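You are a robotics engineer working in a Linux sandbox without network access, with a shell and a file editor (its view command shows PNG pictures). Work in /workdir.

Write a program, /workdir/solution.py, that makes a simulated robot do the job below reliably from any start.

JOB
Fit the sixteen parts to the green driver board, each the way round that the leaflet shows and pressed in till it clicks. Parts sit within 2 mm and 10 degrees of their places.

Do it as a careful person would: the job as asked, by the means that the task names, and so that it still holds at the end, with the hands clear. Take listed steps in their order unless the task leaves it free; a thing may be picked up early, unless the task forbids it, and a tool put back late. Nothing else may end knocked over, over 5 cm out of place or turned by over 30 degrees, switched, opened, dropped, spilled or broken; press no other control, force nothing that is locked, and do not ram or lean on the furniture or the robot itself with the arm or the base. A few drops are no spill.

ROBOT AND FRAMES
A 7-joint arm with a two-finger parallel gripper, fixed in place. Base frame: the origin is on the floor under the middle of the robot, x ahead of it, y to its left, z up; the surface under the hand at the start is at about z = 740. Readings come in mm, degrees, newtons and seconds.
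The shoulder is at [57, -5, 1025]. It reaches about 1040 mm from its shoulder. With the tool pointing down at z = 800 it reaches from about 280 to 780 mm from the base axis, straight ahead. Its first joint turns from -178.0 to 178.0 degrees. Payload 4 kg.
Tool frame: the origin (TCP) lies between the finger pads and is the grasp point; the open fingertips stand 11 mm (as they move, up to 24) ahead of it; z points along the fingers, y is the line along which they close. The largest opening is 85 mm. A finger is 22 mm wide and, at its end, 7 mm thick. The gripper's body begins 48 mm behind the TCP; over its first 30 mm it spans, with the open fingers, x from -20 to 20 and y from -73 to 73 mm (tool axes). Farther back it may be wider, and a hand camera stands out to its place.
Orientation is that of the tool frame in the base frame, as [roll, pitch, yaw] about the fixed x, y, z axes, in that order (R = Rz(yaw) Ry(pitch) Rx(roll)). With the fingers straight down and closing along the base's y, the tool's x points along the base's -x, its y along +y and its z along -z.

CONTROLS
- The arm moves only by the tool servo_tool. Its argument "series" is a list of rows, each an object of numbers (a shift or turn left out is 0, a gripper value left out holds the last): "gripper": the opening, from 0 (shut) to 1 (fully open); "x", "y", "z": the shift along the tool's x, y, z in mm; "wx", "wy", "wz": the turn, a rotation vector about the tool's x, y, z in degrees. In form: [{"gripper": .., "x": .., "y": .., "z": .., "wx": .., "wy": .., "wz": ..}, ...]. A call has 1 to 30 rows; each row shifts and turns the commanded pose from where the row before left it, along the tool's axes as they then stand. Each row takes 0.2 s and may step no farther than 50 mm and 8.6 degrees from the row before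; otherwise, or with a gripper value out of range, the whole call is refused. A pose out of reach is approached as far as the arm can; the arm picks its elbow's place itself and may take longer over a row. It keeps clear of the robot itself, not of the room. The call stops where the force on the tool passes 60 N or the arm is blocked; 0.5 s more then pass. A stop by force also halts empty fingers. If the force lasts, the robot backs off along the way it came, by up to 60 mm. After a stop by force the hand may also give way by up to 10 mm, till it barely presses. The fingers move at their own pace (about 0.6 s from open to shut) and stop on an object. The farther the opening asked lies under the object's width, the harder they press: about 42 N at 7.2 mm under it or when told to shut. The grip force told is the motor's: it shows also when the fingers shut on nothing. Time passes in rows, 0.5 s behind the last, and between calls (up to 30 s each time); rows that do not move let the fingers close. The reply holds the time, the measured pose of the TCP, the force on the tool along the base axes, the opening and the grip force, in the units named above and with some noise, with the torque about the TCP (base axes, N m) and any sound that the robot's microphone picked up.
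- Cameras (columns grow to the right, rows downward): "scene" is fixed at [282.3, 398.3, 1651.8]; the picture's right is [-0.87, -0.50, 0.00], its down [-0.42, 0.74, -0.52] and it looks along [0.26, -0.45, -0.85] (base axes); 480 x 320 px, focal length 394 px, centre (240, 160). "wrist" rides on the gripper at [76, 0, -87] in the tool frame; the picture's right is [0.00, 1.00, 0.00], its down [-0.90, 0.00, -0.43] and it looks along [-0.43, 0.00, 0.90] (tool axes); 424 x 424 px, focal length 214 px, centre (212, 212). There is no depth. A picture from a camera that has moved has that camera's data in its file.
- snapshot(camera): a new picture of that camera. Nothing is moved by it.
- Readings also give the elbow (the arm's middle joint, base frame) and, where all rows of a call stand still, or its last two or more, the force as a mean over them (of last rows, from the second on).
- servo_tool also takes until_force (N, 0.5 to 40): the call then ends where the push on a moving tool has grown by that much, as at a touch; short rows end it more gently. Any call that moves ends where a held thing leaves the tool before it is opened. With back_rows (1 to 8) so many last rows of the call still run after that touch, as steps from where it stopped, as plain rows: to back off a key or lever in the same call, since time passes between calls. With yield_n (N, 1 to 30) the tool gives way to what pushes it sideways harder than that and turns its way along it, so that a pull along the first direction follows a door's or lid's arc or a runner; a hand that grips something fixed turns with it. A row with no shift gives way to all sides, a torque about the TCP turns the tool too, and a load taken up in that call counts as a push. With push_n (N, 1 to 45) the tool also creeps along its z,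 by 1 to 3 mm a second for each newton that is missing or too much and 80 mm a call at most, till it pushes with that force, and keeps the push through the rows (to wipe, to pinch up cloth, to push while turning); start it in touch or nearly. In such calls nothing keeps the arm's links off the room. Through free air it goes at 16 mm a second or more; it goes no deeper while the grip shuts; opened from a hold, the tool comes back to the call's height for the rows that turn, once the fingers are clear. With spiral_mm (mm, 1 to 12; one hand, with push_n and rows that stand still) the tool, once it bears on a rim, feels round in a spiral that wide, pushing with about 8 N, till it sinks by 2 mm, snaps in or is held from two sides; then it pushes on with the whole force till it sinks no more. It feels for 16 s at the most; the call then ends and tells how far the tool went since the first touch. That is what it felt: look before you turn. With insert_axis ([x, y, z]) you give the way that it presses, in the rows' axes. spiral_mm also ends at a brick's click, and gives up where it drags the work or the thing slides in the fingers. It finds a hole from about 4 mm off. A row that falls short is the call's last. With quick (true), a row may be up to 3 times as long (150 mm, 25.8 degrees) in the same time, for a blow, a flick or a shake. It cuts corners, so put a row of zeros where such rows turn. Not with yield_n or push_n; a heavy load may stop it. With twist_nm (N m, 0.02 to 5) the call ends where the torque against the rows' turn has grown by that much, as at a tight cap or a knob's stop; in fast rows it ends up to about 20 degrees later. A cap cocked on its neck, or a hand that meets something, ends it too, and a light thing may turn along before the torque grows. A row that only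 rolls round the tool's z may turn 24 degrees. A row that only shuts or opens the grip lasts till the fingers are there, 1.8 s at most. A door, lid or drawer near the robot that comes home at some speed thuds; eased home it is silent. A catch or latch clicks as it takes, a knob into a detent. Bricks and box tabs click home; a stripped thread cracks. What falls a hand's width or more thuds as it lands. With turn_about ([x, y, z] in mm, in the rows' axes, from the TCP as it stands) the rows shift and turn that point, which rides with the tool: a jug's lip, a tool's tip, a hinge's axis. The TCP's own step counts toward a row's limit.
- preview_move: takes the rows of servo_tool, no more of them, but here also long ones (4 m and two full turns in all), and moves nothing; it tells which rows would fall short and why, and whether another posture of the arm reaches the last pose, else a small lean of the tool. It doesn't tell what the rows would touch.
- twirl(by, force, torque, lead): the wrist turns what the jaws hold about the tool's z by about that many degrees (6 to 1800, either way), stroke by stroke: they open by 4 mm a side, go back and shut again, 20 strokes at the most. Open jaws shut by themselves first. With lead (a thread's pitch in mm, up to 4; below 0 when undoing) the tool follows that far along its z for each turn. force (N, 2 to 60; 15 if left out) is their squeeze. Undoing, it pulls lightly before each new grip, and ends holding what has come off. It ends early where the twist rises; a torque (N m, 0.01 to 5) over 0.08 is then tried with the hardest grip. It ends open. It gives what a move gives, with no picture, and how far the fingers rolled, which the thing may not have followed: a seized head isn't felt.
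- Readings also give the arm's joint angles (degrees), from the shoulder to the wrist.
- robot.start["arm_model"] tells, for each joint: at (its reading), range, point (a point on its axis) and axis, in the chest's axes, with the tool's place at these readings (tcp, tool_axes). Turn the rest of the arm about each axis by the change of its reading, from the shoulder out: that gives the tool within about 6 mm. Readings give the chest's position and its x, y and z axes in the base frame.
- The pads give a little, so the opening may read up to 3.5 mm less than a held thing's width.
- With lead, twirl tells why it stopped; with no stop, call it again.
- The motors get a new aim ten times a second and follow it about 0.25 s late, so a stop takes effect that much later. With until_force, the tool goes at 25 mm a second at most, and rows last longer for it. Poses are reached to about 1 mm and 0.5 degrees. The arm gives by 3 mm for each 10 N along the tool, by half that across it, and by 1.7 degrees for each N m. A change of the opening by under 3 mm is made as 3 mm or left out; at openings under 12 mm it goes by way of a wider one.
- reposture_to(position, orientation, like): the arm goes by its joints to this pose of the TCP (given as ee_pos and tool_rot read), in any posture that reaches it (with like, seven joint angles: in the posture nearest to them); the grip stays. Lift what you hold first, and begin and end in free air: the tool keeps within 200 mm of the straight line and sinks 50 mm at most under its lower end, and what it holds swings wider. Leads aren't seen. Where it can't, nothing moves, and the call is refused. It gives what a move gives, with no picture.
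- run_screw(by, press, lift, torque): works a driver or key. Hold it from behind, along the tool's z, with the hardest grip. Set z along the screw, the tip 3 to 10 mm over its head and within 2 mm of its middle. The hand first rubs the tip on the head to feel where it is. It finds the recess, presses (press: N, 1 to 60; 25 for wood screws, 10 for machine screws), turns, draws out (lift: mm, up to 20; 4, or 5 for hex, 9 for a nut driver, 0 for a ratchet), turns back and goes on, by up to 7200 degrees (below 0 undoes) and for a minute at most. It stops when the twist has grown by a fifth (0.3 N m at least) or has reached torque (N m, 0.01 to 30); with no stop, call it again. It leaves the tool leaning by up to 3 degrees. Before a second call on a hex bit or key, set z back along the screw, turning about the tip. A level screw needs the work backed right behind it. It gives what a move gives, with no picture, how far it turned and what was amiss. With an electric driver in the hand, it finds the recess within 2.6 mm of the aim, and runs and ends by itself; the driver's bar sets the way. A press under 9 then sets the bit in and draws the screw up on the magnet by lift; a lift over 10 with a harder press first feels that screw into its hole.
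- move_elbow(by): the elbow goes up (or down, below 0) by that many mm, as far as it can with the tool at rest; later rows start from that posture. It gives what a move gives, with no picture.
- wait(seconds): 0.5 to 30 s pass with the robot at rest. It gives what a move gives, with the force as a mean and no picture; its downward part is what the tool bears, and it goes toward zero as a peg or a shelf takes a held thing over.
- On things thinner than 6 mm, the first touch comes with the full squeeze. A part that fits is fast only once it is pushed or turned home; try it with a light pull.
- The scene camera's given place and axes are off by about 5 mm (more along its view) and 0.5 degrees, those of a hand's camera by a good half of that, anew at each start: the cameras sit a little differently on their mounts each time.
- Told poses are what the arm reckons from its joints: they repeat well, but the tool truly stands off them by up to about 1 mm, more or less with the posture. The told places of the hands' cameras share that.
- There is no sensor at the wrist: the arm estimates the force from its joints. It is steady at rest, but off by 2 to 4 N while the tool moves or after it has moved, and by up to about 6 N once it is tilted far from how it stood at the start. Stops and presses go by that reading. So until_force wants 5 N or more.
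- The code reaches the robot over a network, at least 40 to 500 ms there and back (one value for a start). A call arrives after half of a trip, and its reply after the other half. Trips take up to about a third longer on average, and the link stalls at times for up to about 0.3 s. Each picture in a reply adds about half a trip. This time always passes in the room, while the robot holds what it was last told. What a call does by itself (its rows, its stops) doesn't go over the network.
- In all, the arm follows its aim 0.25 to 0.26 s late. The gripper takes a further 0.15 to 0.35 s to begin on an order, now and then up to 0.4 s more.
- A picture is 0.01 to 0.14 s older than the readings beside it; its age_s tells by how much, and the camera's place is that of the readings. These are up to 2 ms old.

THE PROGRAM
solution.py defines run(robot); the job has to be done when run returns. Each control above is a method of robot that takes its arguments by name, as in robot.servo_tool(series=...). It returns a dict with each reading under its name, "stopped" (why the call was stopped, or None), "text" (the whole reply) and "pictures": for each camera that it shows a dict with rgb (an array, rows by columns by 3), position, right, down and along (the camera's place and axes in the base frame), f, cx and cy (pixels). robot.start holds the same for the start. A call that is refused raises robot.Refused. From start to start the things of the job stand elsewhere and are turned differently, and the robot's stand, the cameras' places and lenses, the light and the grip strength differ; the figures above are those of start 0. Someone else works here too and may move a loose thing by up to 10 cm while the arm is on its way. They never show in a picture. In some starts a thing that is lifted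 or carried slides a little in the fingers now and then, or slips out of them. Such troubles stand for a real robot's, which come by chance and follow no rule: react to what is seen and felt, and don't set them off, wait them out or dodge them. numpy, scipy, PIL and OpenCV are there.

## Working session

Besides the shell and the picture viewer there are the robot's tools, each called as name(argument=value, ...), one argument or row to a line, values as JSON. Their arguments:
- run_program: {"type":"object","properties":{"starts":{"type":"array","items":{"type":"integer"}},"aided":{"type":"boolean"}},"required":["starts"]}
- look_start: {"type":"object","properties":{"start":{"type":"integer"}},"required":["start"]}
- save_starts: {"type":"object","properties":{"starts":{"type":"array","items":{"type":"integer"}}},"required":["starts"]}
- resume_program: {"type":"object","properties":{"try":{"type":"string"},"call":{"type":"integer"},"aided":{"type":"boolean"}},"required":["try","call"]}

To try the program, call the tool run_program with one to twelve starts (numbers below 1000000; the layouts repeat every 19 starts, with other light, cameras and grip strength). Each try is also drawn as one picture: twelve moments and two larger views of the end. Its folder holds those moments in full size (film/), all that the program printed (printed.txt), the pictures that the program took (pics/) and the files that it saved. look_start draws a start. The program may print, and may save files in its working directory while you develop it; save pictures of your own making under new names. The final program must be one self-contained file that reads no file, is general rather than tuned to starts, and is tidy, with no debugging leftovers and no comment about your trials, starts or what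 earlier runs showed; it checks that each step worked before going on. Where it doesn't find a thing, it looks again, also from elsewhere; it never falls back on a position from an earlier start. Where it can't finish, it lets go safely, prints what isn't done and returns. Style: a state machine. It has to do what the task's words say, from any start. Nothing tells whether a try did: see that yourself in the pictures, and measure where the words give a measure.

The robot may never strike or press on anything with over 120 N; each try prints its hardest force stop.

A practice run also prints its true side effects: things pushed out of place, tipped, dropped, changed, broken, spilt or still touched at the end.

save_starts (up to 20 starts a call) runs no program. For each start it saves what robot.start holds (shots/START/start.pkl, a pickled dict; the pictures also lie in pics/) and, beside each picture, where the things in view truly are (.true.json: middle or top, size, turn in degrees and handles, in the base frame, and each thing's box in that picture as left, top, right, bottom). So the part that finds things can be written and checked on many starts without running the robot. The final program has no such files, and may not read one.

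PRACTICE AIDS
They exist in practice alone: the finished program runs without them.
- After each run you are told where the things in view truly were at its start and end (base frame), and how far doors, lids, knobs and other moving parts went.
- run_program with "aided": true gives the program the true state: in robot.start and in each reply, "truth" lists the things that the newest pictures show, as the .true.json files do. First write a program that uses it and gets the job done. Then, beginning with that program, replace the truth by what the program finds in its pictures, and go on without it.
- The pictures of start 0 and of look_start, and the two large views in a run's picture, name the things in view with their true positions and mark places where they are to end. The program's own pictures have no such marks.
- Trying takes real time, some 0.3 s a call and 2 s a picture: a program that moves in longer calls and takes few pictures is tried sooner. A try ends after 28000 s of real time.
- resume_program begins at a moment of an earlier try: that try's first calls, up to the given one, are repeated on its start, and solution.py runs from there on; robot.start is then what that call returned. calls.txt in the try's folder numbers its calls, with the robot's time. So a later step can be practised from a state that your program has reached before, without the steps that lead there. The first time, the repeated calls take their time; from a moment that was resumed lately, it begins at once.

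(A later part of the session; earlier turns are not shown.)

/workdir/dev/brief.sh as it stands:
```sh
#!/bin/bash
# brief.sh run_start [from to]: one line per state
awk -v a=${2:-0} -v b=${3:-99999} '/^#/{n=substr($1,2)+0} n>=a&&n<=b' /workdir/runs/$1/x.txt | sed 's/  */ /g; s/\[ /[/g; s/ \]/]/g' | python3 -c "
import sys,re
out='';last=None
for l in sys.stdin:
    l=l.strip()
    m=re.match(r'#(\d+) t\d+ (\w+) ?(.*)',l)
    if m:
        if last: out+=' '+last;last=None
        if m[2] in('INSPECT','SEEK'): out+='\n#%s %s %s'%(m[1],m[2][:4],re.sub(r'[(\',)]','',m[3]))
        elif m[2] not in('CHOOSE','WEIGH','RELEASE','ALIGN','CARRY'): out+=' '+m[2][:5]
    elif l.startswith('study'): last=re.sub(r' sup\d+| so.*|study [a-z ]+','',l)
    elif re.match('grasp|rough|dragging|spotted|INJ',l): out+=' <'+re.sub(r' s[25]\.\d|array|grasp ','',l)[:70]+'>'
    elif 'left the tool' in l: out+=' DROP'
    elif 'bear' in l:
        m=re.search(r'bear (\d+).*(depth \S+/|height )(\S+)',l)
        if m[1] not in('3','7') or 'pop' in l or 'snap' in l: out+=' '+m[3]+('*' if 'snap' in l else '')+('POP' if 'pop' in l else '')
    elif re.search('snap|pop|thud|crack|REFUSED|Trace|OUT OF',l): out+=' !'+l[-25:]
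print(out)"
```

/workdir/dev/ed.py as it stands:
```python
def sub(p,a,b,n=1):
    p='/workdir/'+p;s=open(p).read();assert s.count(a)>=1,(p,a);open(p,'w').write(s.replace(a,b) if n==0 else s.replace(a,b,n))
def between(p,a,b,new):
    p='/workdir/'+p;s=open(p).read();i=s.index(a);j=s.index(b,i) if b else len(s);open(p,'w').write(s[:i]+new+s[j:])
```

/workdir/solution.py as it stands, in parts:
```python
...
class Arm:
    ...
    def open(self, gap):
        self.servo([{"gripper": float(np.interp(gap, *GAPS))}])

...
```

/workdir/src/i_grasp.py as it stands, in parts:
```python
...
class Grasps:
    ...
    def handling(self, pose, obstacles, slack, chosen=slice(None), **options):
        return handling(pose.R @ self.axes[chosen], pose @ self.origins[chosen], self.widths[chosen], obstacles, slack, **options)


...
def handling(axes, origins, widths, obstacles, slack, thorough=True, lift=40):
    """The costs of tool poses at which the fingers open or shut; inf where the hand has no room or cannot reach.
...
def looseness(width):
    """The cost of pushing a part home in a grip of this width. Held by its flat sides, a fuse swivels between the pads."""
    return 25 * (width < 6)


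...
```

```bash
cd /workdir; cat src/j_job.py
```

```text
# --------------------------------------------------------------------------- the job

SURVEY = [(550, 0, (-330, -60, 210, 480)), (650, 15, (360, 100, -160, -380)), (770, 25, (-260, -30, 200, 430))]
SURVEY_SHIFTS = [(0, 0, 1000), (-45, 70, 965), (-70, -60, 980), (-130, 20, 955)]
BOARD_STEPS = (None, None, 2.2, 1.5, 1, 0.7, 0.7)
HOVER, PROBES = 4.5, [0, 1, -1, 0]
WIPE = np.array([(2.8, 0), (-2.8, 0), (0, 0), (0, 1.8), (0, -1.8), (0, 0)])
PICKS_PER_ROUND, ROUNDS = 12, 3
CLEAR = BOARD_TOP + 200


class Job:
    """A state machine: each state is a method that does one step, checks it and gives the next state."""

    def __init__(self, robot):
        self.arm = Arm(robot)
        self.board = self.ground = None
        self.jolted = False
        self.loose, self.fitted, self.mirages = [], {}, []
        self.tries, self.surveys, self.round = collections.Counter(), 0, 1
        # The socket being filled, the part for it and the search for that part.
        self.socket = self.part = self.last_place = None
        self.searches, self.unsure = 0, False
        # The tool's pose when it gripped, the part's pose in the tool then and now, and the plan for it.
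        self.taken = self.gripped = self.hold = self.plan = self.twin = self.place = None
        self.width = 0
        # The board as it shows around the socket, its pose under the push, and the tries at this socket.
        self.local = self.tipped = None
        self.borne = self.misses = self.presses = 0

    # ---- what is known

    def bodies(self, without=None):
        """The shapes and poses of the sockets and of all parts but one."""
        return ([(s.shape, self.board @ s.mouth) for s in SOCKETS]
                + [(SHAPES[s.kind], self.board @ pose) for s, pose in self.fitted.items()]
                + [(p.shape, p.pose) for p in self.loose if p is not without])

    def obstacles(self, without=None):
        if self.ground is None:
            return Obstacles(Relief(np.full(Relief.SIZE, BOARD_TOP + 30, "f4")))
        return Obstacles(self.ground.relief.with_bodies([(BOARD_SHAPE, self.board)] + self.bodies(without)))

    def bedding(self):
        """The relief that loose parts rest on."""
        return self.ground.relief.with_bodies([(BOARD_SHAPE, self.board)] + self.bodies()[:len(SOCKETS) + len(self.fitted)])

    def evidences(self, views, without=None):
        bodies = self.bodies(without)
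        return [Evidence(view, self.ground, self.board, bodies) for view in views]

    def missing(self):
        return collections.Counter(s.kind for s in SOCKETS if s not in self.fitted) - collections.Counter(p.kind for p in self.loose)

    def is_over_board(self, place, margin=0):
        return (np.abs((self.board.inv() @ place)[:2]) < BOARD_SHAPE.hi[:2] + margin).all()

    def replace(self, old, new=None):
        self.loose = [p for p in self.loose if p is not old] + ([new] if new else [])
        if old is self.part:
            self.part = new

    def spot_missing(self, views):
        """Adds the parts that these views show and that are not known yet."""
        def is_new(part):
            return not any(map(part.overlaps, self.loose)) and not any(
                kind == part.kind and np.linalg.norm(place - part.middle) < 12 for kind, place in self.mirages)

        while self.missing() and (found := spot_parts(self.evidences(views), self.missing(), self.ground, self.bedding(), is_new)):
            self.loose += found

    def study(self, part, views):
        """Sightings, the best first, of a loose part from the views that show its place."""
        evidences = showing(self.evidences(views, part), part.middle, 6)
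        return locate(part.kind, evidences, part.pose, self.bedding(), self.bodies(part)) if evidences else []

    def spots(self, obstacles):
        return free_spots(self.socket.kind, self.ground, obstacles, self.arm.aim.t, [place for _, place in self.mirages])

    def refind_board(self, views):
        """Fits the board, which may have been pushed or have tipped, to new views. Tells whether it is there."""
        others = [(p.shape, p.pose) for p in self.loose]
        board, _, misfit = fit_board(views, self.board, BOARD_STEPS, self.fitted, others)
        if misfit < BOARD_MISFIT:
            self.board = board
        return misfit < BOARD_MISFIT

    def track_board(self, views, others=()):
        """Finds the board as it shows around the socket in new views. Tells whether it is still in its place."""
        others = [(p.shape, p.pose) for p in self.loose] + list(others)
        self.local, misfits = adjust_board(views, self.board, self.socket, self.fitted, others)
        moved = np.linalg.norm(self.local @ self.socket.mouth.t - self.board @ self.socket.mouth.t)
        return moved < 3.5 and (len(misfits) < 3 or np.median(misfits) < BOARD_MISFIT)

    def track_held(self, view, jarred=False):
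        """Follows the part in the fingers. Tells whether it is there."""
        if self.arm.is_empty:
            return False
        self.hold = in_hand(self.socket.kind, view, self.gripped, self.bodies(), jarred)
        return True

    def is_askew(self):
        """Whether the opening tells that the part is not held across the planned faces."""
        return not -3.2 < self.arm.gap - self.width < 2.2

    def sits_badly(self):
        """Whether a fuse, which has little hold between the pads, has slid in them or is jammed from corner to corner."""
        shape = SHAPES[self.socket.kind]
        moved = np.linalg.norm(self.hold @ shape.middle - self.gripped @ shape.middle)
        return moved > 2 + self.doubt() / 3 or self.arm.gap > 2 * shape.hi[0] + 0.9 + self.doubt() / 15

    def offset(self, pose, board):
        """A part's pose in the frame of the socket's mouth."""
        return (board @ Pose(self.twin, self.socket.mouth.t)).inv() @ pose

    # ---- looking

    def look_at(self, place, earlier=(), distance=110):
        """A view of a place from a new side, as a list; empty if the camera cannot get there."""
        obstacles = self.obstacles()
        pose = viewpoint(place, obstacles, self.arm.aim, earlier, distance)
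        return [self.arm.look()] if pose and self.arm.travel(pose, obstacles, gap=OPEN) else []

    def look_around(self, places, distance):
        views = []
        for place in places:
            views += self.look_at(place, views, distance)
        return views

    def look_over_board(self, count):
        return self.look_around([self.board @ (x, 0, 0) for x in np.linspace(-50, 50, count)], 160)

    def look_over_table(self):
        """Views of the whole table, from other places than the last time."""
        views, obstacles = [], self.obstacles()
        shift = np.array(SURVEY_SHIFTS[self.surveys % len(SURVEY_SHIFTS)])
        self.surveys += 1
        for x, lean, ys in SURVEY:
            for y in ys:
                axes = pointing_down(0, leaning(lean, 0))
                if self.arm.travel(Pose(axes, shift + (x, min(y, 480 - shift[1]), 0) - axes @ CAMERA_IN_TOOL.t), obstacles, gap=OPEN):
                    views.append(self.arm.look())
        return views

    # ---- states: finding things

    def survey(self):
        """Finds the tray, the leaflet, the board and the parts, and calibrates the camera's mount on the board."""
        views = self.look_over_table()
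        board, tray = spot_board(views), find_tray(views)
        leaflet = tray and find_leaflet(views, tray)
        if tray and not leaflet and self.tries["survey"] > 1:
            leaflet = tray @ BEHIND_TRAY
        if board and leaflet:
            self.board, self.ground = board, Ground(views, tray, leaflet)
            if near := self.look_over_board(5):
                board = fit_board(near, board, (None,), self.fitted)[0]
                self.board, self.arm.mount, misfit = fit_board(near + views, board, BOARD_STEPS, self.fitted, calibrate=True)
                if misfit < BOARD_MISFIT:
                    self.ground, self.loose = Ground(views, find_tray(views) or tray, leaflet), []
                    self.spot_missing(views + near)
                    return self.choose
        self.tries["survey"] += 1
        return self.survey if self.tries["survey"] < 5 else self.leave

    def choose(self):
        """Takes up the next empty socket in the leaflet's order, and a part for it."""
        waiting = [s for s in SOCKETS if s not in self.fitted and self.tries[s] < PICKS_PER_ROUND * self.round]
        if not waiting:
            return self.review
        if waiting[0] is not self.socket:
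            self.socket, self.searches = waiting[0], 0
        parts = [p for p in self.loose if p.kind == self.socket.kind]
        if not parts:
            return self.seek
        self.part = min(parts, key=lambda p: (not self.is_over_board(p.middle),
                                              np.linalg.norm(p.middle - self.arm.aim.t) + 300 * self.doubt() * RANDOM.random()))
        return self.inspect

    def doubt(self):
        """How much chance is let into the plans, so that what has failed is not done again the same way."""
        return min(1.5 * self.tries["failures", self.socket], 6)

    def failed(self, state):
        """Counts a failure, which may also have moved the board, and goes on to this state."""
        self.tries["failures", self.socket] += 1
        self.jolted = True
        return state

    def resurvey(self):
        """Finds the board anew, and goes back to the part."""
        self.jolted = False
        if not self.refind_board(self.look_over_board(4)):
            return self.survey
        return self.inspect if self.part in self.loose else self.seek

    def seek(self):
        """Looks for a part that is not where it was: first around its last place, then all over the table."""
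        if self.jolted:
            return self.resurvey
        self.searches += 1
        if self.last_place is not None:
            places = [self.last_place + turn(bearing * Z) @ X * 45 for bearing in (0, 120, 240)]
            views = self.look_around(places, 190) + (self.look_over_board(3) if self.is_over_board(self.last_place, 50) else [])
            self.last_place = None
        elif self.searches < 8:
            views = self.look_over_table() + self.look_over_board(4)
            if not self.refind_board(views):
                return self.survey
            self.loose = [p for p in self.loose if (near := showing(self.evidences(views, p), p.middle, 3))
                          and Sighting(p.kind, p.pose, None, 0.17, near, None).support > 0]
        else:
            self.tries[self.socket] = PICKS_PER_ROUND * self.round
            return self.choose
        self.spot_missing(views)
        if self.searches > 1 and self.missing()[self.socket.kind]:
            del self.mirages[:1]
        return self.seek if self.searches == 1 and self.missing()[self.socket.kind] else self.choose

    def inspect(self):
        """Looks at the part from several sides until it is sure how it lies, and at its neighbours with it."""
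        if self.jolted:
            return self.resurvey
        if self.tries[self.socket] >= PICKS_PER_ROUND * self.round:
            return self.choose
        views, sightings = self.look_at(self.part.middle), None
        for count in range(2, 7):
            views += self.look_at(self.part.middle, views)
            found = self.study(self.part, views)
            if not found or not found[0].is_real():
                if found and found[0].support > 0 and count < 4:
                    continue
                return self.dismiss(views)
            self.replace(self.part, found[0])
            if sightings is None:
                self.study_neighbours(views)
            sightings = found
            fits = self.part.misfit < (0.45 if self.part.kind in MODULE_TOPS else 0.27)
            if count > 2 and fits and lead(sightings) > 0.145 - 0.015 * count:
                break
        self.unsure = lead(sightings) < 0.07 and self.part.kind != "capacitor" and self.tries["unsure", self.socket] < 2
        self.tries["unsure", self.socket] += self.unsure
        self.mirages = [m for m in self.mirages if m[0] != self.part.kind]
        return self.pick

    def study_neighbours(self, views):
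        self.spot_missing(views)
        for other in [p for p in self.loose if p is not self.part and np.linalg.norm(p.middle - self.part.middle) < 65]:
            if (seen := self.study(other, views)) and not seen[0].overlaps(self.part):
                self.replace(other, seen[0] if seen[0].is_real() else None)

    def dismiss(self, views):
        """Notes that the part is not where it seemed to be."""
        self.mirages.append((self.part.kind, self.part.middle))
        self.last_place = self.part.middle
        self.replace(self.part)
        self.spot_missing(views)
        self.tries[self.socket] += 0.5
        return self.choose

    # ---- states: handling a part

    def pick(self):
        """Chooses a grasp, checks the part's place from just above it, and takes it."""
        self.tries[self.socket] += 1
        arm, part, obstacles = self.arm, self.part, self.obstacles(self.part)
        sunk = np.clip(self.bedding().clearance(part.pose @ part.shape.tips), -2, 2)
        part.pose = part.pose.shifted(-sunk * Z)
        self.plan = Plan(self.socket, self.board, obstacles)
        choice, rough = self.plan.first_grasp(part.pose, obstacles, self.doubt()), False
        if choice is None or self.tries["failures", self.socket] % 4 == 3:
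            choice, rough = rough_grasp(part, obstacles, self.doubt()), True
            if choice is None or self.tries["failures", self.socket] % 4 == 2:
                return self.drag
            self.failed(None)
        _, grasp, self.width, slack = choice
        tool = part.pose @ grasp
        fingers = tool @ hand_points(self.width, slack)[0]
        gap, away = obstacles.fine.clearance(fingers), unit(Z - tool.R[2, 1] * tool.R[:, 1])
        height = max((part.pose @ part.shape.tips)[:, 2].max() - fingers[:, 2].min() + 6, 14)
        if not arm.travel(tool.shifted(height * away), self.obstacles(), gap=self.width + 2 * slack):
            return self.failed(self.inspect)

        view, expected = arm.look(), part.pose.shifted(sunk * Z)
        prior = (expected, information(Pose(t=part.middle), expected.t, (0.5, 0.5, 0.35), (0.8, 0.8, 1)))
        fit = refine(part.kind, [view], expected, self.bodies(part), prior=prior, wary=True)
        seen = Sighting(part.kind, *fit, self.evidences([view], part), None)
        if seen.support < 0.15 * part.support and not seen.is_real() or np.linalg.norm(seen.middle - part.middle) > 4:
            return self.failed(self.inspect)

        tool = seen.pose @ grasp
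        arm.reach(tool.shifted(height * away), rest=0)
        reached = arm.reach(tool.shifted(3 * away), rest=0)
        feels_ground = gap < (3 if part.kind in FUSES else 1)
        if reached and not arm.reach(tool.shifted(-(gap + 2.5) * feels_ground * away), 0.7):
< truncated lines 298-335 >
...()
        costs = self.plan.entries(self.hold, self.width, obstacles, twins(self.socket.kind))
        cost, self.twin = costs.min(), twins(self.socket.kind)[costs.argmin()]
        if cost >= REGRASP or self.unsure:
            other, self.place = self.plan.staging(self.hold, self.width, self.spots(obstacles), obstacles, self.doubt())
            if other < cost + 50 * self.unsure:
                self.tries["stagings", self.socket] += 1
                return self.stage if self.tries["stagings", self.socket] < 4 else self.failed(self.stage)
        self.misses = 0
        return self.carry if np.isfinite(cost) else self.failed(self.put_aside)

    def load(self):
        return self.hold @ lattice(SHAPES[self.socket.kind].solids, 5)

    def stage(self):
        """Sets the part down on another side, or turned, for a better grasp."""
        arm = self.arm
        if not arm.travel((self.place @ self.hold.inv()).shifted(14 * Z), self.obstacles(), self.load()):
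            return self.failed(self.put_aside)
        view = arm.look()
        if not self.track_held(view):
            return self.lost
        return self.set_down(self.place @ self.hold.inv(), view)

    def put_aside(self):
        """Sets the part down on free ground as it hangs. The capacitor, which would topple and roll, is laid down as it was taken."""
        arm, obstacles = self.arm, self.obstacles()
        if not arm.is_empty:
            tool = self.taken if self.socket.kind == "capacitor" and self.tries["stuck"] % 2 == 0 else arm.aim
            tool = setting_down(tool, self.load(), self.spots(obstacles), self.width, obstacles)
            if arm.travel(tool.shifted(16 * Z), obstacles, self.load()):
                return self.set_down(tool, arm.look())
            self.tries["stuck"] += 1
            if not arm.is_empty:
                return self.put_aside if self.tries["stuck"] < 12 else self.leave
        return self.lost

    def set_down(self, tool, view):
        """Lowers the part until it touches the ground near this tool pose, and lets go of it."""
        arm, kind = self.arm, self.socket.kind
        if arm.reach(tool.shifted(4 * Z), rest=0):
            arm.reach(tool.shifted(-4 * Z), 0.7)
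        if arm.is_empty:
            return self.lost
        pose = arm.measured() @ self.hold
        arm.open(max(self.width, arm.gap) + 2 * WIDE)
        arm.withdraw(35 * unit(Z - tool.R[2, 1] * tool.R[:, 1]))
        self.part = Sighting(kind, pose, None, 0.17, self.evidences([view]), None)
        self.loose.append(self.part)
        self.hold = None
        return self.inspect

    def lost(self):
        """The part has left the fingers: it is looked for below them."""
        print(f"The {self.socket.kind} has left the fingers.")
        self.hold, self.last_place, self.searches = None, np.array([*(self.arm.aim @ (0, 0, 20))[:2], FOAM]), 0
        self.mirages = []
        self.arm.shift(max(BOARD_TOP + 85 - self.arm.aim.t[2], 0) * Z)
        return self.seek

    # ---- states: fitting a part

    def over_socket(self, height, probe=0):
        """The tool pose that holds the part this high over its socket. A probe moves it in the way in which its hold is least sure."""
        place = self.local @ Pose(self.twin, self.socket.mouth.t + height * Z)
        if self.socket.kind == "capacitor":
            return place @ Pose(turn(math.copysign(12, turn_of(self.gripped.R.T @ self.hold.R)[2]) * probe * Z)) @ self.hold.inv()
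        tool = place @ self.hold.inv()
        return tool.shifted(1.8 * probe * np.cross(place.R[:, 2], tool.R[:, 1]))

    def socket_axes(self):
        """The directions along and across the socket."""
        return self.local.R.T[np.argsort(-self.socket.shape.hi[:2])]

    def observe(self):
        """Follows the held part and the board in a new view. Gives the state to go to if one of them is gone."""
        view = self.arm.look()
        if not self.track_held(view, self.misses > 0):
            return self.lost
        if self.is_askew() or not self.track_board([view], [(SHAPES[self.socket.kind], view.tool @ self.hold)]):
            self.arm.shift(25 * Z)
            return self.failed(self.put_aside)
        return None

    def carry(self):
        """Brings the part over its socket."""
        self.local = self.board
        if not self.arm.travel(self.over_socket(30), self.obstacles(), self.load()):
            return self.lost if self.arm.is_empty else self.failed(self.put_aside)
        return self.observe() or self.align

    def align(self):
        """Steers the pins over the socket's mouth by what the camera sees of both."""
        arm, probe = self.arm, PROBES[self.misses]
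        for _ in range(4):
            if not np.isfinite(self.plan.entries(self.hold, self.width, self.obstacles(), [self.twin])[0]):
                arm.shift(25 * Z)
                return self.failed(self.put_aside)
            arm.reach(self.over_socket(HOVER, probe), 5, rest=2)
            if trouble := self.observe():
                return trouble
            goal = self.over_socket(HOVER, probe)
            if np.linalg.norm(goal.t - arm.measured().t) < 2 and goal.angle_to(arm.measured()) < 2:
                break
        if arm.measured().t[2] > goal.t[2] + 3:
            return self.failed(self.unblock)
        arm.trim(goal, self.hold.t)
        return self.insert

    def unblock(self):
        """Something is in the way at the socket: frees the hand and goes to see what it is."""
        self.arm.withdraw(25 * Z)
        self.put_aside()
        self.arm.clicked, self.presses = False, 0
        return self.verify if not self.hold and self.look_at(self.board @ self.socket.mouth.t) else self.recover

    def bear(self, force, rest, wipe=()):
        """Pushes towards the socket with this force. It makes up for the arm's give, and goes along where the board tips."""
        arm, mouth = self.arm, self.socket.mouth.t
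        board = pressed(self.local, mouth, force, self.ground.relief)
        down = -board.R[:, 2]
        sinking = (board @ mouth - self.tipped @ mouth) @ down
        goal = (board @ self.tipped.inv() @ arm.aim).shifted((self.borne - force) * arm.give() - sinking * down)
        arm.push(down, force, rest, [goal, *(goal.shifted(step @ self.socket_axes()) for step in wipe)])
        self.tipped, self.borne = board, force

    def pins(self):
        """Where the held part's pins are in the frame of the socket's mouth, by the deeper of the two reckonings of the hold."""
        now, first = (self.offset(self.arm.measured() @ hold, self.tipped).t for hold in (self.hold, self.gripped))
        return np.array([*now[:2], min(now[2], first[2])])

    def insert(self):
        """Wipes the pins into the socket's mouth under a light push, then pushes harder until they click, stick or slip aside."""
        arm, kind, gap, slipped = self.arm, self.socket.kind, self.arm.gap, False
        deepest = 4.5 if kind == "capacitor" else 7.5 if kind in FUSES else math.inf
        most = max(0.8 * arm.reply["grasp_force"], 17) + 8 * (self.doubt() > 5) if kind == "capacitor" else math.inf
        arm.shift((1.5 - HOVER) * self.local.R[:, 2], 1.5, rest=0)
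        if arm.is_empty:
            return self.lost
        self.tipped, self.borne, arm.clicked = self.local, 0, False
        self.bear(5, 8)
        if self.pins()[2] > -3.5 and not arm.is_empty:
            self.bear(11, 3, WIPE * (0.7 if kind in FUSES else 1))
        entered = self.pins()
        for force, least_depth in ((17, -math.inf), (24, -math.inf), (31, 2.5)):
            if not (arm.clicked or slipped or arm.is_empty) and -self.pins()[2] > least_depth and force <= most:
                self.bear(force, 10)
                slipped = np.linalg.norm((self.pins() - entered)[:2]) > 2 or -self.pins()[2] > deepest
        stands_alone = -self.pins()[2] > 3.5 - 0.25 * self.misses and not slipped and kind not in ("capacitor", *FUSES)
        if not arm.is_empty:
            self.bear(7, 8)
        clamps_socket = arm.gap > gap + 0.3 and -self.pins()[2] > 4
        if arm.clicked and self.pins()[2] < 3.5 or stands_alone and not arm.is_empty or clamps_socket:
            return self.release
        if arm.is_empty:
            return self.lost
        self.misses += 1
        arm.withdraw(14 * Z)
        return self.observe() or self.align if self.misses < len(PROBES) and not slipped else self.failed(self.put_aside)

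    def release(self):
        """Lets go of the part in its socket."""
        arm = self.arm
        arm.open(arm.gap + 3.5)
        arm.withdraw(self.local.R[:, 2] * (SHAPES[self.socket.kind].hi[2] + 12))
        self.hold, self.presses = None, 0
        return self.verify

    def verify(self):
        """Checks the board's place. A part that has clicked is fitted; any other is looked at: it stands proud or has fallen over."""
        arm, socket, kind = self.arm, self.socket, self.socket.kind
        arm.open(45)
        views = [arm.look()]
        clicked, arm.clicked = arm.clicked, False
        pose = Pose(self.twin, socket.home.t if clicked else socket.mouth.t - 3 * Z)
        if clicked:
            self.fitted[socket] = pose
        if self.track_board(views, [(SHAPES[kind], self.board @ pose)] * (not clicked)):
            self.board = slid(self.board, self.local, socket.mouth.t)
        elif not self.refind_board(self.look_over_board(4)):
            return self.survey
        if clicked:
            return self.choose
        pose = self.board @ pose
        prior = (pose, information(pose, pose.t, (0.7, 0.7, 2), (6, 6, 2)))
        self.part = Sighting(kind, *refine(kind, views, pose, self.bodies(), prior=prior), self.evidences(views), None)
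        if self.part.misfit > 0.4 or not self.stands_in_socket(self.part) or self.presses > 1:
            for _ in range(2):
                views += self.look_at(self.part.middle, views)
            if (found := self.study(self.part, views)) and found[0].is_real():
                self.part = found[0]
                if not self.stands_in_socket(self.part):
                    self.presses = math.inf
                elif self.presses and self.offset(self.part.pose, self.board).t[2] < socket.home.t[2] + 0.7:
                    return self.settle
        if self.presses < 3:
            return self.press
        self.loose.append(self.part)
        return self.failed(self.inspect)

    def stands_in_socket(self, part):
        offset = min((self.offset(part.pose @ Pose(twin), self.board) for twin in twins(part.kind)), key=Pose().angle_to)
        return np.linalg.norm(offset.t[:2]) < 2.2 and offset.t[2] < 0.5 and offset.angle_to(Pose()) < 11

    def press(self):
        """Feels with the shut fingertips how high the part stands and, if it is in its socket, presses it home."""
        arm, socket, up = self.arm, self.socket, self.board.R[:, 2]
        top = socket.home.t + self.twin @ MODULE_TOPS.get(socket.kind, (0, 0, SHAPES[socket.kind].hi[2]))
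        cost, tool = poking(self.board @ top, self.obstacles(), arm.aim.R)
        self.presses += 1
        self.loose.append(self.part)
        ready = np.isfinite(cost) and arm.travel(tool.shifted(14 * up), self.obstacles(), gap=0, margin=6)
        self.loose.pop()
        if not ready:
            return self.verify

        def height():
            return (self.tipped.inv() @ (arm.measured() @ (tool.inv() @ (self.board @ top))) - top)[2]

        self.local, self.tipped, self.borne, home = self.board, self.board, 0, False
        arm.reach(tool.shifted(1 * up), 3)
        self.bear(6, 8)
        if -2.5 < height() < 5.5:
            for force in (22, 28 + 4 * self.presses):
                if not arm.clicked:
                    self.bear(force, 12)
            home = self.presses > 1 and height() < 0.8
        else:
            self.presses = math.inf
        self.bear(3, 6)
        arm.withdraw(40 * up)
        return self.settle if home else self.verify

    def settle(self):
        """The part is as deep as it goes, so there is no click to wait for."""
        if not self.tries["reviewed", self.socket]:
            print(f"The {self.socket.kind} is as deep as it goes, but no click was heard.")
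        self.fitted[self.socket] = Pose(self.twin, self.socket.home.t)
        return self.choose

    # ---- states: ending

    def review(self):
        """Looks the board over, feels for parts that do not show or may have popped out, and goes back to empty sockets."""
        views = self.look_over_board(4)
        if views and self.refind_board(views):
            for socket in self.fitted:
                shaken = any(np.linalg.norm(place - self.board @ socket.mouth.t) < 55 for place in self.arm.pops)
                if not self.tries["reviewed", socket] and (shaken or looks_empty(views, self.board, socket, self.fitted)):
                    self.tries["reviewed", socket] += 1
                    pose = self.fitted.pop(socket)
                    self.socket, self.twin, self.presses = socket, pose.R, 1
                    self.part = Sighting(socket.kind, self.board @ pose, None, 0.17, self.evidences(views[:1]), None)
                    return self.press
        self.round, self.searches = self.round + 1, 0
        return self.choose if len(self.fitted) < len(SOCKETS) and self.round <= ROUNDS else self.leave

    def recover(self):
        """After a call that was refused or a step that could not be worked out: takes the hand up and frees it."""
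        self.tries["broken off"] += 1
        self.arm.withdraw(30 * Z)
        if self.tries["broken off"] > 8:
            return self.leave
        if self.hold:
            return self.put_aside
        return self.choose if self.ground else self.survey

    def leave(self):
        """Lowers what is still held until it touches, lets go and takes the open hand up, clear of everything."""
        arm = self.arm
        if self.hold and not arm.is_empty:
            arm.shift(min(TABLE - arm.aim.t[2], 0) * Z, 4, until_force=TOUCH)
            arm.open(arm.gap + 2 * WIDE)
        arm.shift(max(CLEAR - arm.aim.t[2], 0) * Z)
        arm.open(OPEN)
        if self.board:
            arm.travel(Pose(pointing_down(yaw_and_lean(arm.aim.R)[0]), (*self.board.t[:2], CLEAR)), self.obstacles())
        return self.report

    def report(self):
        """Tells what is not done."""
        left = [s.kind for s in SOCKETS if s not in self.fitted]
        print("Not fitted: " + ", ".join(left) + "." if left else "All sixteen parts are fitted.")


def run(robot):
    """Runs the job's states until there is no next one."""
    job = Job(robot)
    state = job.survey
    while state:
        try:
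            state = state()
        except (robot.Refused, ArithmeticError, LookupError, ValueError) as trouble:
            print(f"The step {state.__name__} was broken off: {trouble}")
            state = {job.recover: job.leave, job.leave: job.report}.get(state, job.recover)
```

```bash
cd /workdir; awk 'length>135 {print FILENAME": "FNR": "length": "$0}' src/*.py; sed -n 295,338p src/j_job.py; cat dev/h_38.py
```

```text
src/i_grasp.py: 134: 136:         self.after = finish = np.min([grasps.handling(entry, obstacles, 0, lift=30) for entry in entries], 0) + looseness(grasps.widths)
        reached = arm.reach(tool.shifted(3 * away), rest=0)
        feels_ground = gap < (3 if part.kind in FUSES else 1)
        if reached and not arm.reach(tool.shifted(-(gap + 2.5) * feels_ground * away), 0.7):
            arm.shift(0.3 * away)
        if reached:
            tool = arm.measured()
            arm.grip(self.width)
        gripped = reached and not arm.is_empty
        if not gripped:
            arm.open(self.width + 2 * slack)
        arm.shift(8 * away, 4, rest=0)
        arm.shift(24 * Z, rest=2)
        if not gripped:
            return self.failed(self.inspect)
        self.replace(part)
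        self.last_place, self.taken = part.middle, tool
        hold = tool.inv() @ seen.pose
        hold = Pose(swing(hold.R @ grasp.R[:, 1], Y) @ hold.R, hold @ part.shape.middle) @ Pose(t=-part.shape.middle)
        self.hold = self.gripped = hold.shifted(-(hold @ grasp.t)[1] * Y)
        return self.put_aside if rough or self.is_askew() else self.weigh

    def drag(self):
        """Slides a part that cannot be gripped to a better place, with a fingertip on its top."""
        arm, part = self.arm, self.part
        if choice := dragging(part, self.board, self.ground, self.obstacles(part), self.doubt()):
            _, tool, gap, shift = choice
            if arm.travel(tool.shifted(40 * Z), self.obstacles(), gap=gap):
                arm.reach(tool.shifted(4 * Z), 5, rest=0)
                arm.push(-Z, 5, 10)
                arm.follow([arm.aim.shifted(shift)], 3, push_n=5, insert_axis=(arm.aim.R.T @ -Z).tolist())
                arm.withdraw(45 * Z)
                part.pose, part.middle = part.pose.shifted(shift * 0.7), part.middle + shift * 0.7
        return self.failed(self.inspect)

    def weigh(self):
        """Sees how the part sits in the fingers, and decides whether it can go in like that."""
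        if not self.track_held(self.arm.look()):
            return self.lost
        if self.socket.kind in FUSES and self.sits_badly():
            return self.failed(self.put_aside)
        obstacles = self.obstacles()
        costs = self.plan.entries(self.hold, self.width, obstacles, twins(self.socket.kind))
        cost, self.twin = costs.min(), twins(self.socket.kind)[costs.argmin()]
        if cost >= REGRASP or self.unsure:

KEYS={100: [420, -199, 1777], 101: [411, -46, 1830], 102: [324, 67, 1784], 103: [100, 468, 1495], 104: [315, 292, 1852], 105: [279, -138, 1759], 106: [300, -45, 1816], 107: [-2, -596, 1378], 108: [262, -80, 1746], 109: [442, -155, 1733], 110: [436, -40, 1793], 111: [283, -149, 1735], 112: [450, 81, 1772], 113: [372, -87, 1776], 114: [357, 119, 1778], 115: [359, 178, 1768]}
UP,DN,XP,XM,YP,YM=(0,0,1),(0,0,-1),(1,0,.1),(-1,0,.1),(0,1,0),(0,-1,0)
GROUPS={112:{1:[DN,UP,YP]},111:{1:[UP,YM,DN]},115:{2:[],12:[],13:[XP]},108:{12:[XP],13:[UP]},109:{12:[UP],13:[XM]},
 103:{12:[XP],13:[XM]},113:{12:[XP],13:[XM]},110:{0:[],4:[],8:[],14:[]}}
PUSH={110:{1:(0,-14,0),2:(35,20,0)}}
_spots,_loose=free_spots,looseness
def free_spots(kind,ground,obstacles,near,doubtful):
    if kind!='chip': return _spots(kind,ground,obstacles,near,doubtful)
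    s=_spots('plug',ground,obstacles,np.array([430,300,750]),doubtful);return [p for p in s if p[2]<745] or s
def looseness(width): return -3*(width<6) if T.get('s') in (103,113) and T['job'].tries['failures',T['job'].socket]<2 else _loose(width)
Normal=Plan
T=dict(goal=None,todo=None)
class GoalPlan(Normal):
    def __init__(s,socket,board,obstacles):
        s.socket,s.kind,s.board,s.grasps=socket,socket.kind,board,grasps_of(socket.kind)
        g,(s.poses,s.shaky,s.stays)=s.grasps,map(list,zip(*stands(s.kind)))
        s.after=np.full(len(g.costs),np.inf);at=np.array(s.stays)==T['goal']
        for _ in range(5):
            s.from_stand=REGRASP+(g.on_level[s.stays]+(g.costs+s.after)).min(1)+s.shaky
            s.from_stand[at]=np.array(s.shaky)[at]
            s.after=(g.on_level+s.from_stand[:,None]).min(0)
    def entries(s,hold,width,obstacles,turns): return np.full(len(turns),np.inf)
    def staging(s,hold,width,spots,obstacles,doubt):
        tool=hold.inv();best=(math.inf,None)
        for i,pose in enumerate(s.poses):
            if np.isfinite(s.from_stand[i]) and (s.kind!='capacitor' or i%3==0):
                places=[Pose(turn(yaw*Z),spot)@pose for spot in spots for yaw in range(0,360,15)];a,o=stacked(places)
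                c=handling(a@tool.R,o+a@tool.t+1.5*Z,width,obstacles,WIDE)+s.from_stand[i]+2*RANDOM.random(len(places))
                if c.min()<best[0]: best=(c.min(),places[c.argmin()])
        say('   goal staging %.1f'%best[0],best[1] and -best[1].R[2])
        return best
def Plan(*a): return (Normal if T['goal'] is None else GoalPlan)(*a)
def nearest(kind,down):
    a=[angle_between(np.array(down,float),-s[0].R[2]) if s[2]==i else 999 for i,s in enumerate(stands(kind))];return int(np.argmin(a)),min(a)
def next_goal(job):
    todo=T['todo'].get(SOCKETS.index(job.socket));T['goal']=nearest(job.socket.kind,todo.pop(0))[0] if todo else None;T['n']=0;T['for']=job.socket
    reset(job)
    if T['goal'] is not None: say('INJ goal',job.socket.kind,-stands(job.socket.kind)[T['goal']][0].R[2])
def reset(job):
    for k in (job.socket,('failures',job.socket),('stagings',job.socket),('unsure',job.socket)): job.tries[k]=0
def HOOK(job,state):
    if state is None: return None
    if T['todo'] is None:
        p=job.arm.robot.start['pictures']['scene']['position'];s=min(KEYS,key=lambda s:np.linalg.norm(np.subtract(KEYS[s],p)));T['todo']={k:list(v) for k,v in GROUPS[s].items()};T['s']=s
    name=state.__name__;T['job']=job
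    if name=='choose':
        for i,s in enumerate(SOCKETS):
            if i not in T['todo']: job.tries[s]=999
    if name=='review': return job.leave
    if name=='inspect' and T['s'] in PUSH and len(job.fitted) in PUSH[T['s']] and not T.get(('pushed',len(job.fitted))):
        T['pushed',len(job.fitted)]=1;arm=job.arm;p=job.board@(-65,18,-7);c,tool=poking(p,job.obstacles(),pointing_down(turn_of(job.board.R)[2]+90))
        shift=np.array(PUSH[T['s']][len(job.fitted)],float);say('INJ push',shift,c)
        p=job.board@(-81,44,0) if 0 else p
        e=unit(job.board.R.T@shift);p=job.board@(np.array([0,0,-18.])-e*(np.min(np.array([125,80])/np.maximum(abs(e[:2]),1e-3))+32))
        tool=Pose(pointing_down(bearing_of(p)),p+24*Z+0*Z)
        if arm.travel(tool.shifted(60*Z),job.obstacles(),gap=0):
            arm.reach(tool.shifted(1*Z));arm.shift(unit(shift)*(np.linalg.norm(shift)+20),4);arm.shift(-unit(shift)*8,4);arm.withdraw(70*Z)
        return job.failed(job.inspect)
    if name=='pick':
        if T.get('for') is not job.socket: next_goal(job)
        if T['goal'] is not None:
            i,a=nearest(job.socket.kind,-job.part.pose.R[2]);T['n']+=1;job.tries['stagings',job.socket]=0
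            if i==T['goal'] and a<14 or T['n']>5: say('INJ reached' if i==T['goal'] else 'INJ gave up',-job.part.pose.R[2]);T['goal']=None;reset(job)
    if name=='carry' and T['todo'].get(SOCKETS.index(job.socket)):
        say('INJ solved');next_goal(job);job.plan=Plan(job.socket,job.board,job.obstacles());return job.weigh
    return state
```

```bash
cd /workdir; sed -n 120,150p src/i_grasp.py; grep -n "def bearing_of" src/*.py
```

```text
def looseness(width):
    """The cost of pushing a part home in a grip of this width. Held by its flat sides, a fuse swivels between the pads."""
    return 25 * (width < 6)


class Plan:
    """What each grasp still costs until the part is in the socket, setting it down to change the grasp where that helps."""

    def __init__(self, socket, board, obstacles):
        self.socket, self.kind, self.board, self.grasps = socket, socket.kind, board, grasps_of(socket.kind)
        grasps, (self.poses, self.shaky, self.stays) = self.grasps, map(list, zip(*stands(self.kind)))
        entries = [board @ entry_pose(socket, twin) for twin in twins(self.kind)]
        self.after = finish = np.min([grasps.handling(entry, obstacles, 0, lift=30) for entry in entries], 0) + looseness(grasps.widths)
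        for _ in range(3):
            self.from_stand = REGRASP + (grasps.on_level[self.stays] + (grasps.costs + self.after)).min(1) + self.shaky
            self.after = np.minimum(finish, (grasps.on_level + self.from_stand[:, None]).min(0))

    def first_grasp(self, pose, obstacles, doubt):
        """The best grasp on a part at this pose, as (cost, tool pose in the part's frame, width, slack), or None."""
        grasps, options = self.grasps, []
        prospect = grasps.costs + self.after + doubt * RANDOM.random(grasps.families.max() + 1)[grasps.families]
        for slack, extra in ((WIDE, 0), (NARROW, 1.5)):
            costs = prospect + extra + grasps.handling(pose, obstacles, slack, thorough=False)
            for chosen in np.array_split(np.argsort(costs)[:np.isfinite(costs).sum()], 12):
                if len(chosen) and (not options or costs[chosen[0]] < min(option[0] for option in options)):
                    exact = prospect[chosen] + extra + grasps.handling(pose, obstacles, slack, chosen)
                    best = chosen[exact.argmin()]
                    options.append((exact.min(), Pose(grasps.axes[best], grasps.origins[best]), grasps.widths[best], slack))
        return min((option for option in options if np.isfinite(option[0])), key=lambda option: option[0], default=None)
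src/h_arm.py:72:def bearing_of(point):
```

```bash
cd /workdir; python3 - <<'E'
exec(open('dev/ed.py').read())
sub('src/i_grasp.py',"""        self.after = finish = np.min([grasps.handling(entry, obstacles, 0, lift=30) for entry in entries], 0) + looseness(grasps.widths)
""","""        finish = np.min([grasps.handling(entry, obstacles, 0, lift=30) for entry in entries], 0) + looseness(grasps.widths)
        self.after = finish
""")
E
dev/build.sh final; awk 'length>135' solution.py | wc -l; python3 dev/unused.py; cp -r src bak/038/; cp solution.py bak/038/solution.py; for s in 115 108 109 113 110; do echo == $s; dev/brief.sh 038_start$s | cut -c1-260; done
```

```text
2485 solution.py
0
unused def run
no docstring: ['__init__', '__init__', '__init__', 'dullness', 'with_bodies', '__init__', '__init__', '__init__', '__init__', '__init__', '__init__']
== 115
 SURVE <spotted [('relay', [530, -142, 766]), ('contro', [755, 77, 756]), ('po>
#54 INSP capacitor 2 <spotted [('driver', [641, -198, 748])]> 6 [683.3 -78.1 762.9] tilt89 mis0.26 lead0.03 PICK <14.1 w15.6 tilt+1> STAGE
#94 INSP capacitor 2 6 [393.7 -357.7 747.9] tilt90 mis0.26 lead0.04 PICK <7.2 w15.6 tilt+60> INSER 1.2 3.3 6.5* VERIF
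#153 INSP yellow fuse 12 6 [625.2 -156.3 756.8] tilt102 mis0.37 lead0.20 PICK <25.5 w18.8 tilt+20> STAGE
#195 INSP yellow fuse 12 6 [393.2 -357.5 742.4] tilt88 mis0.36 lead0.35 PICK <11.3 w18.8 tilt+58> INSER -0.0 2.0 5.8* VERIF
#249 INSP red fuse 13 <spotted [('driver', [344, -454, 752])]> <INJ goal red fuse [1. -0. -0.]> 6 [565.4 -171.2 751.2] tilt87 mis0.36 lead0.27 PICK <None> <rough 7.5 w20.0 tilt+0> PUT_A
#291 INSP red fuse 13 RESUR
#305 INSP red fuse 13 3 [547.1 -44.9 751.2] tilt88 mis0.26 lead0.25 PICK <None> <rough 6.4 w20.0 tilt+0> PUT_A
#337 INSP red fuse 13 RESUR
#349 INSP red fuse 13 6 [546.3 -45. 751.3] tilt88 mis0.28 lead0.25 PICK <None> <rough 6.1 w20.0 tilt+0> DRAG <dragging [-180.1 73.7 -20.1] ('-0.8 gap0 tilt+0', ([17.4, -4.7, -0.1])>
#380 INSP red fuse 13 RESUR
#397 INSP red fuse 13 3 [545.9 -45.1 751.4] tilt88 mis0.23 lead0.24 PICK <None> <rough 5.6 w20.0 tilt+0> PUT_A
#427 INSP red fuse 13 RESUR
#441 INSP red fuse 13 6 [546.8 -44.5 751.3] tilt87 mis0.30 lead0.28 PICK <None> <rough 6.8 w20.0 tilt+0> PUT_A
#482 INSP red fuse 13 RESUR
#496 INSP red fuse 13 <INJ gave up [-0. 1. -0.]> 4 [547. -45.3 751.6] tilt87 mis0.25 lead0.32 PICK <20.7 w18.8 tilt+4>
#514 INSP red fuse 13 RESUR
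#527 INSP red fuse 13 <spotted [('red fu', [548, -99, 753])]> 2 [555. -26.4 760.8] tilt28 sup-133 mis0.16 lead0.08
#534 INSP red fuse 13 4 [548. -101. 751.2] tilt87 mis0.27 lead0.31 PICK <12.7 w18.8 tilt+57> INSER -2.0 0.1 5.0* VERIF LEAVE REPOR
== 108
 SURVE <spotted [('relay', [708, -304, 771]), ('power ', [761, -31, 757]), ('c> <spotted [('plug', [601, 311, 756])]>
#54 INSP yellow fuse 12 <INJ goal yellow fuse [1. -0. -0.]> 6 [532.6 -260.6 751.7] tilt87 mis0.33 lead0.27 PICK <None> <rough 5.3 w20.0 tilt+0> PUT_A
#93 INSP yellow fuse 12 RESUR
#105 INSP yellow fuse 12 6 [539.8 -246.8 751.6] tilt87 mis0.39 lead0.24 PICK <None> <rough 6.4 w20.0 tilt+0> DROP PUT_A
#145 INSP yellow fuse 12 RESUR
#159 INSP yellow fuse 12 6 [539.7 -242.4 751.6] tilt88 mis0.45 lead0.25 PICK <None> <rough 5.7 w20.0 tilt+0> DRAG <dragging [6.6 -164.5 -19.3] ('-0.8 gap0 tilt+0', ([-4.7, -17.4, 0.1]))>
#190 INSP yellow fuse 12 RESUR
#202 INSP yellow fuse 12 6 [541.1 -240.5 751.7] tilt88 mis0.33 lead0.27 PICK <None> <rough 6.9 w20.0 tilt+0> PUT_A
#243 INSP yellow fuse 12 RESUR
#255 INSP yellow fuse 12 6 [539.9 -246.2 751.6] tilt88 mis0.34 lead0.28 PICK <None> <rough 5.4 w20.0 tilt+0> PUT_A
#295 INSP yellow fuse 12 RESUR
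#307 INSP yellow fuse 12 <INJ gave up [0. 1. -0.]> 6 [539.6 -246.3 751.6] tilt88 mis0.37 lead0.28 PICK <9.6 w18.8 tilt+50> PUT_A
#353 INSP yellow fuse 12 RESUR
#365 INSP yellow fuse 12 6 [540.5 -245.7 751.6] tilt87 mis0.40 lead0.26 PICK <9.5 w18.8 tilt+49> INSER -0.1 1.9 5.2* VERIF
#418 INSP red fuse 13 <INJ goal red fuse [0. -0. 1.]> 6 [597.8 -384.9 751.5] tilt87 mis0.33 lead0.25 PICK <None> <rough 5.3 w20.0 tilt+0> PUT_A
#458 INSP red fuse 13 RESUR
#472 INSP red fuse 13 3 [415. -337.6 742.7] tilt87 mis0.24 lead0.30 PICK <15.9 w18.8 tilt+62> STAGE
#500 INSP red fuse 13 <INJ reached [0. 0. 1.]> 6 [447.4 -300.6 749.6] tilt179 mis0.23 lead0.03 PICK <21.8 w18.8 tilt-15> STAGE
#547 INSP red fuse 13 4 [417.4 -327.2 742.9] tilt87 mis0.26 lead0.29 PICK <9.4 w18.8 tilt+49> INSER 0.4 2.2 6.3* VERIF LEAVE REPOR
== 109
 SURVE <spotted [('relay', [667, -52, 769]), ('power ', [769, 27, 759]), ('rel>
#63 INSP yellow fuse 12 <INJ goal yellow fuse [0. -0. 1.]> 3 [637.7 -146.4 757.5] tilt87 mis0.26 lead0.35 PICK <17.5 w18.8 tilt+62> STAGE
#92 INSP yellow fuse 12 6 [520.5 -168.7 743.3] tilt0 mis0.41 lead0.04 PICK <20.0 w4.4 tilt-29> STAGE
#133 INSP yellow fuse 12 6 [425.6 -363.2 749.7] tilt88 mis0.32 lead0.16 PICK <7.5 w4.4 tilt-31> STAGE
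#178 INSP yellow fuse 12 <INJ reached [0. -0. 1.]> 6 [587.9 -116. 758.5] tilt179 mis0.27 lead0.13 PICK <21.5 w18.8 tilt-14> STAGE
#222 INSP yellow fuse 12 6 [588.6 -105.7 751.7] tilt88 mis0.31 lead0.26 PICK <9.4 w18.8 tilt+50> INSER -1.2 0.4 1.8 7.2* VERIF
#274 INSP red fuse 13 <INJ goal red fuse [-1. -0. -0.]> 3 [707.2 -167.1 757.8] tilt88 mis0.21 lead0.42 PICK <None> <rough 5.6 w20.0 tilt+0> PUT_A
#304 INSP red fuse 13 RESUR
#324 INSP red fuse 13 5 [449.5 -300.5 742.6] tilt88 mis0.26 lead0.30 PICK <None> <rough 6.2 w20.0 tilt+0> PUT_A
#362 INSP red fuse 13 RESUR
#374 INSP red fuse 13 3 [449.3 -300.5 742.8] tilt88 mis0.16 lead0.35 PICK <None> <rough 5.7 w20.0 tilt+0> DRAG <dragging [207.1 364.5 -27.2] ('-0.7 gap0 tilt+0', ([-17.4, -4.7, -0.3]>
#392 INSP red fuse 13 RESUR
#406 INSP red fuse 13 3 [466.2 -292.4 742.7] tilt87 mis0.20 lead0.32 PICK <None> <rough 7.3 w22.0 tilt+0> PUT_A
#437 INSP red fuse 13 RESUR
#450 INSP red fuse 13 3 [445.5 -300.1 742.7] tilt87 mis0.17 lead0.31 PICK <None> <rough 5.6 w20.0 tilt+0> PUT_A
#481 INSP red fuse 13 RESUR
#495 INSP red fuse 13 <INJ gave up [0. -1. -0.]> 3 [445.3 -305.3 742.6] tilt87 mis0.15 lead0.34 PICK <9.7 w18.8 tilt+35> INSER 1.2 3.3 6.1* VERIF LEAVE REPOR
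== 113
 SURVE <spotted [('relay', [714, 279, 764]), ('relay', [728, -67, 769]), ('con>
#67 INSP yellow fuse 12 <INJ goal yellow fuse [1. -0. -0.]> 6 [795.8 -171.7 752.1] tilt87 mis0.33 lead0.28 PICK <29.1 w18.8 tilt+62> STAGE
#113 INSP yellow fuse 12 6 [391. -297.5 743.5] tilt0 mis0.41 lead0.03 PICK <6.6 w4.4 tilt-30> STAGE ! way there; nothing moved ! way there; nothing moved ! way there; nothing moved ! way there; nothing moved ! way there; nothing moved
#160 INSP yellow fuse 12 6 [390.6 -299.6 749.9] tilt88 mis0.46 lead0.09 PICK <20.9 w4.4 tilt-31> STAGE
#212 INSP yellow fuse 12 6 [548.7 19.8 758.8] tilt179 mis0.29 lead0.06 PICK <7.6 w4.4 tilt+60> STAGE
#259 INSP yellow fuse 12 6 [545.3 -84.3 758.8] tilt88 mis0.36 lead0.15 PICK <20.8 w4.4 tilt-31> STAGE
#299 INSP yellow fuse 12 <INJ gave up [0. -0. 1.]> 6 [547.9 -40.7 758.7] tilt179 mis0.33 lead0.09 PICK <16.9 w4.4 tilt-37> STAGE
#342 INSP yellow fuse 12 6 [548.3 -35.4 759.] tilt89 mis0.35 lead0.21 PICK <3.5 w4.4 tilt+44> INSER 0.3 3.4 6.8* VERIF
#397 INSP red fuse 13 <INJ goal red fuse [-1. -0. -0.]> 3 [644.2 -41.1 758.] tilt85 mis0.26 lead0.33 PICK <None> <rough 5.2 w20.0 tilt+0> PUT_A
#429 INSP red fuse 13 RESUR
#442 INSP red fuse 13 4 [546.8 -40.5 751.8] tilt86 mis0.27 lead0.23 PICK <None> <rough 6.2 w20.0 tilt+0> PUT_A
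#477 INSP red fuse 13 RESUR
#492 INSP red fuse 13 6 [545.9 -41. 751.7] tilt85 mis0.35 lead0.14 PICK <None> <rough 7.0 w20.0 tilt+0> DRAG <dragging [-27.8 184.3 -20.4] ('-0.7 gap0 tilt+0', ([4.7, 17.4, 0.1]))>
#520 INSP red fuse 13 RESUR
#532 INSP red fuse 13 3 [545.3 -40.6 752.2] tilt86 mis0.25 lead0.25 PICK <None> <rough 7.8 w22.0 tilt+0> PUT_A
#568 INSP red fuse 13 RESUR
#582 INSP red fuse 13 5 [545.8 -42.9 751.5] tilt86 mis0.25 lead0.30 PICK <None> <rough 5.3 w20.0 tilt+0> PUT_A
#620 INSP red fuse 13 RESUR
#632 INSP red fuse 13 <INJ gave up [-0. 1. -0.]> 3 [546.4 -41.2 752.] tilt87 mis0.26 lead0.23 PICK <9.6 w18.8 tilt+34> INSER -1.5 0.7 2.7 6.4* VERIF LEAVE REPOR
== 110
 SURVE <spotted [('relay', [793, -126, 766]), ('power ', [779, -9, 761]), ('re>
#54 INSP controller 0 3 [736.7 121.6 760.9] tilt22 mis0.36 lead0.43 PICK <2.9 w18.0 tilt-22> INSER -0.5 1.8 2.1 5.0* VERIF <INJ push [0. -14. 0.] 1.9244097324035454>
#107 INSP driver 4 RESUR
#120 INSP driver 4 3 [760.8 60.1 758.7] tilt0 mis0.23 lead0.73 PICK <2.2 w15.1 tilt-7> INSER 1.7 5.4 5.5 5.5 5.6 VERIF PRESS 1.9 0.5* VERIF <INJ push [35. 20. 0.] 1.9619767761340687>
#182 INSP plug 8 RESUR
#197 INSP plug 8 3 [678.3 165.9 764.5] tilt1 mis0.14 lead0.18 PICK <1.5 w15.6 tilt+1> INSER 1.0 2.6 6.5* VERIF
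#238 INSP relay 14 3 [616.7 -134.3 764.4] tilt0 mis0.20 lead0.79 PICK <1.0 w12.5 tilt+0> INSER 1.0 3.1 5.8* VERIF LEAVE REPOR
```

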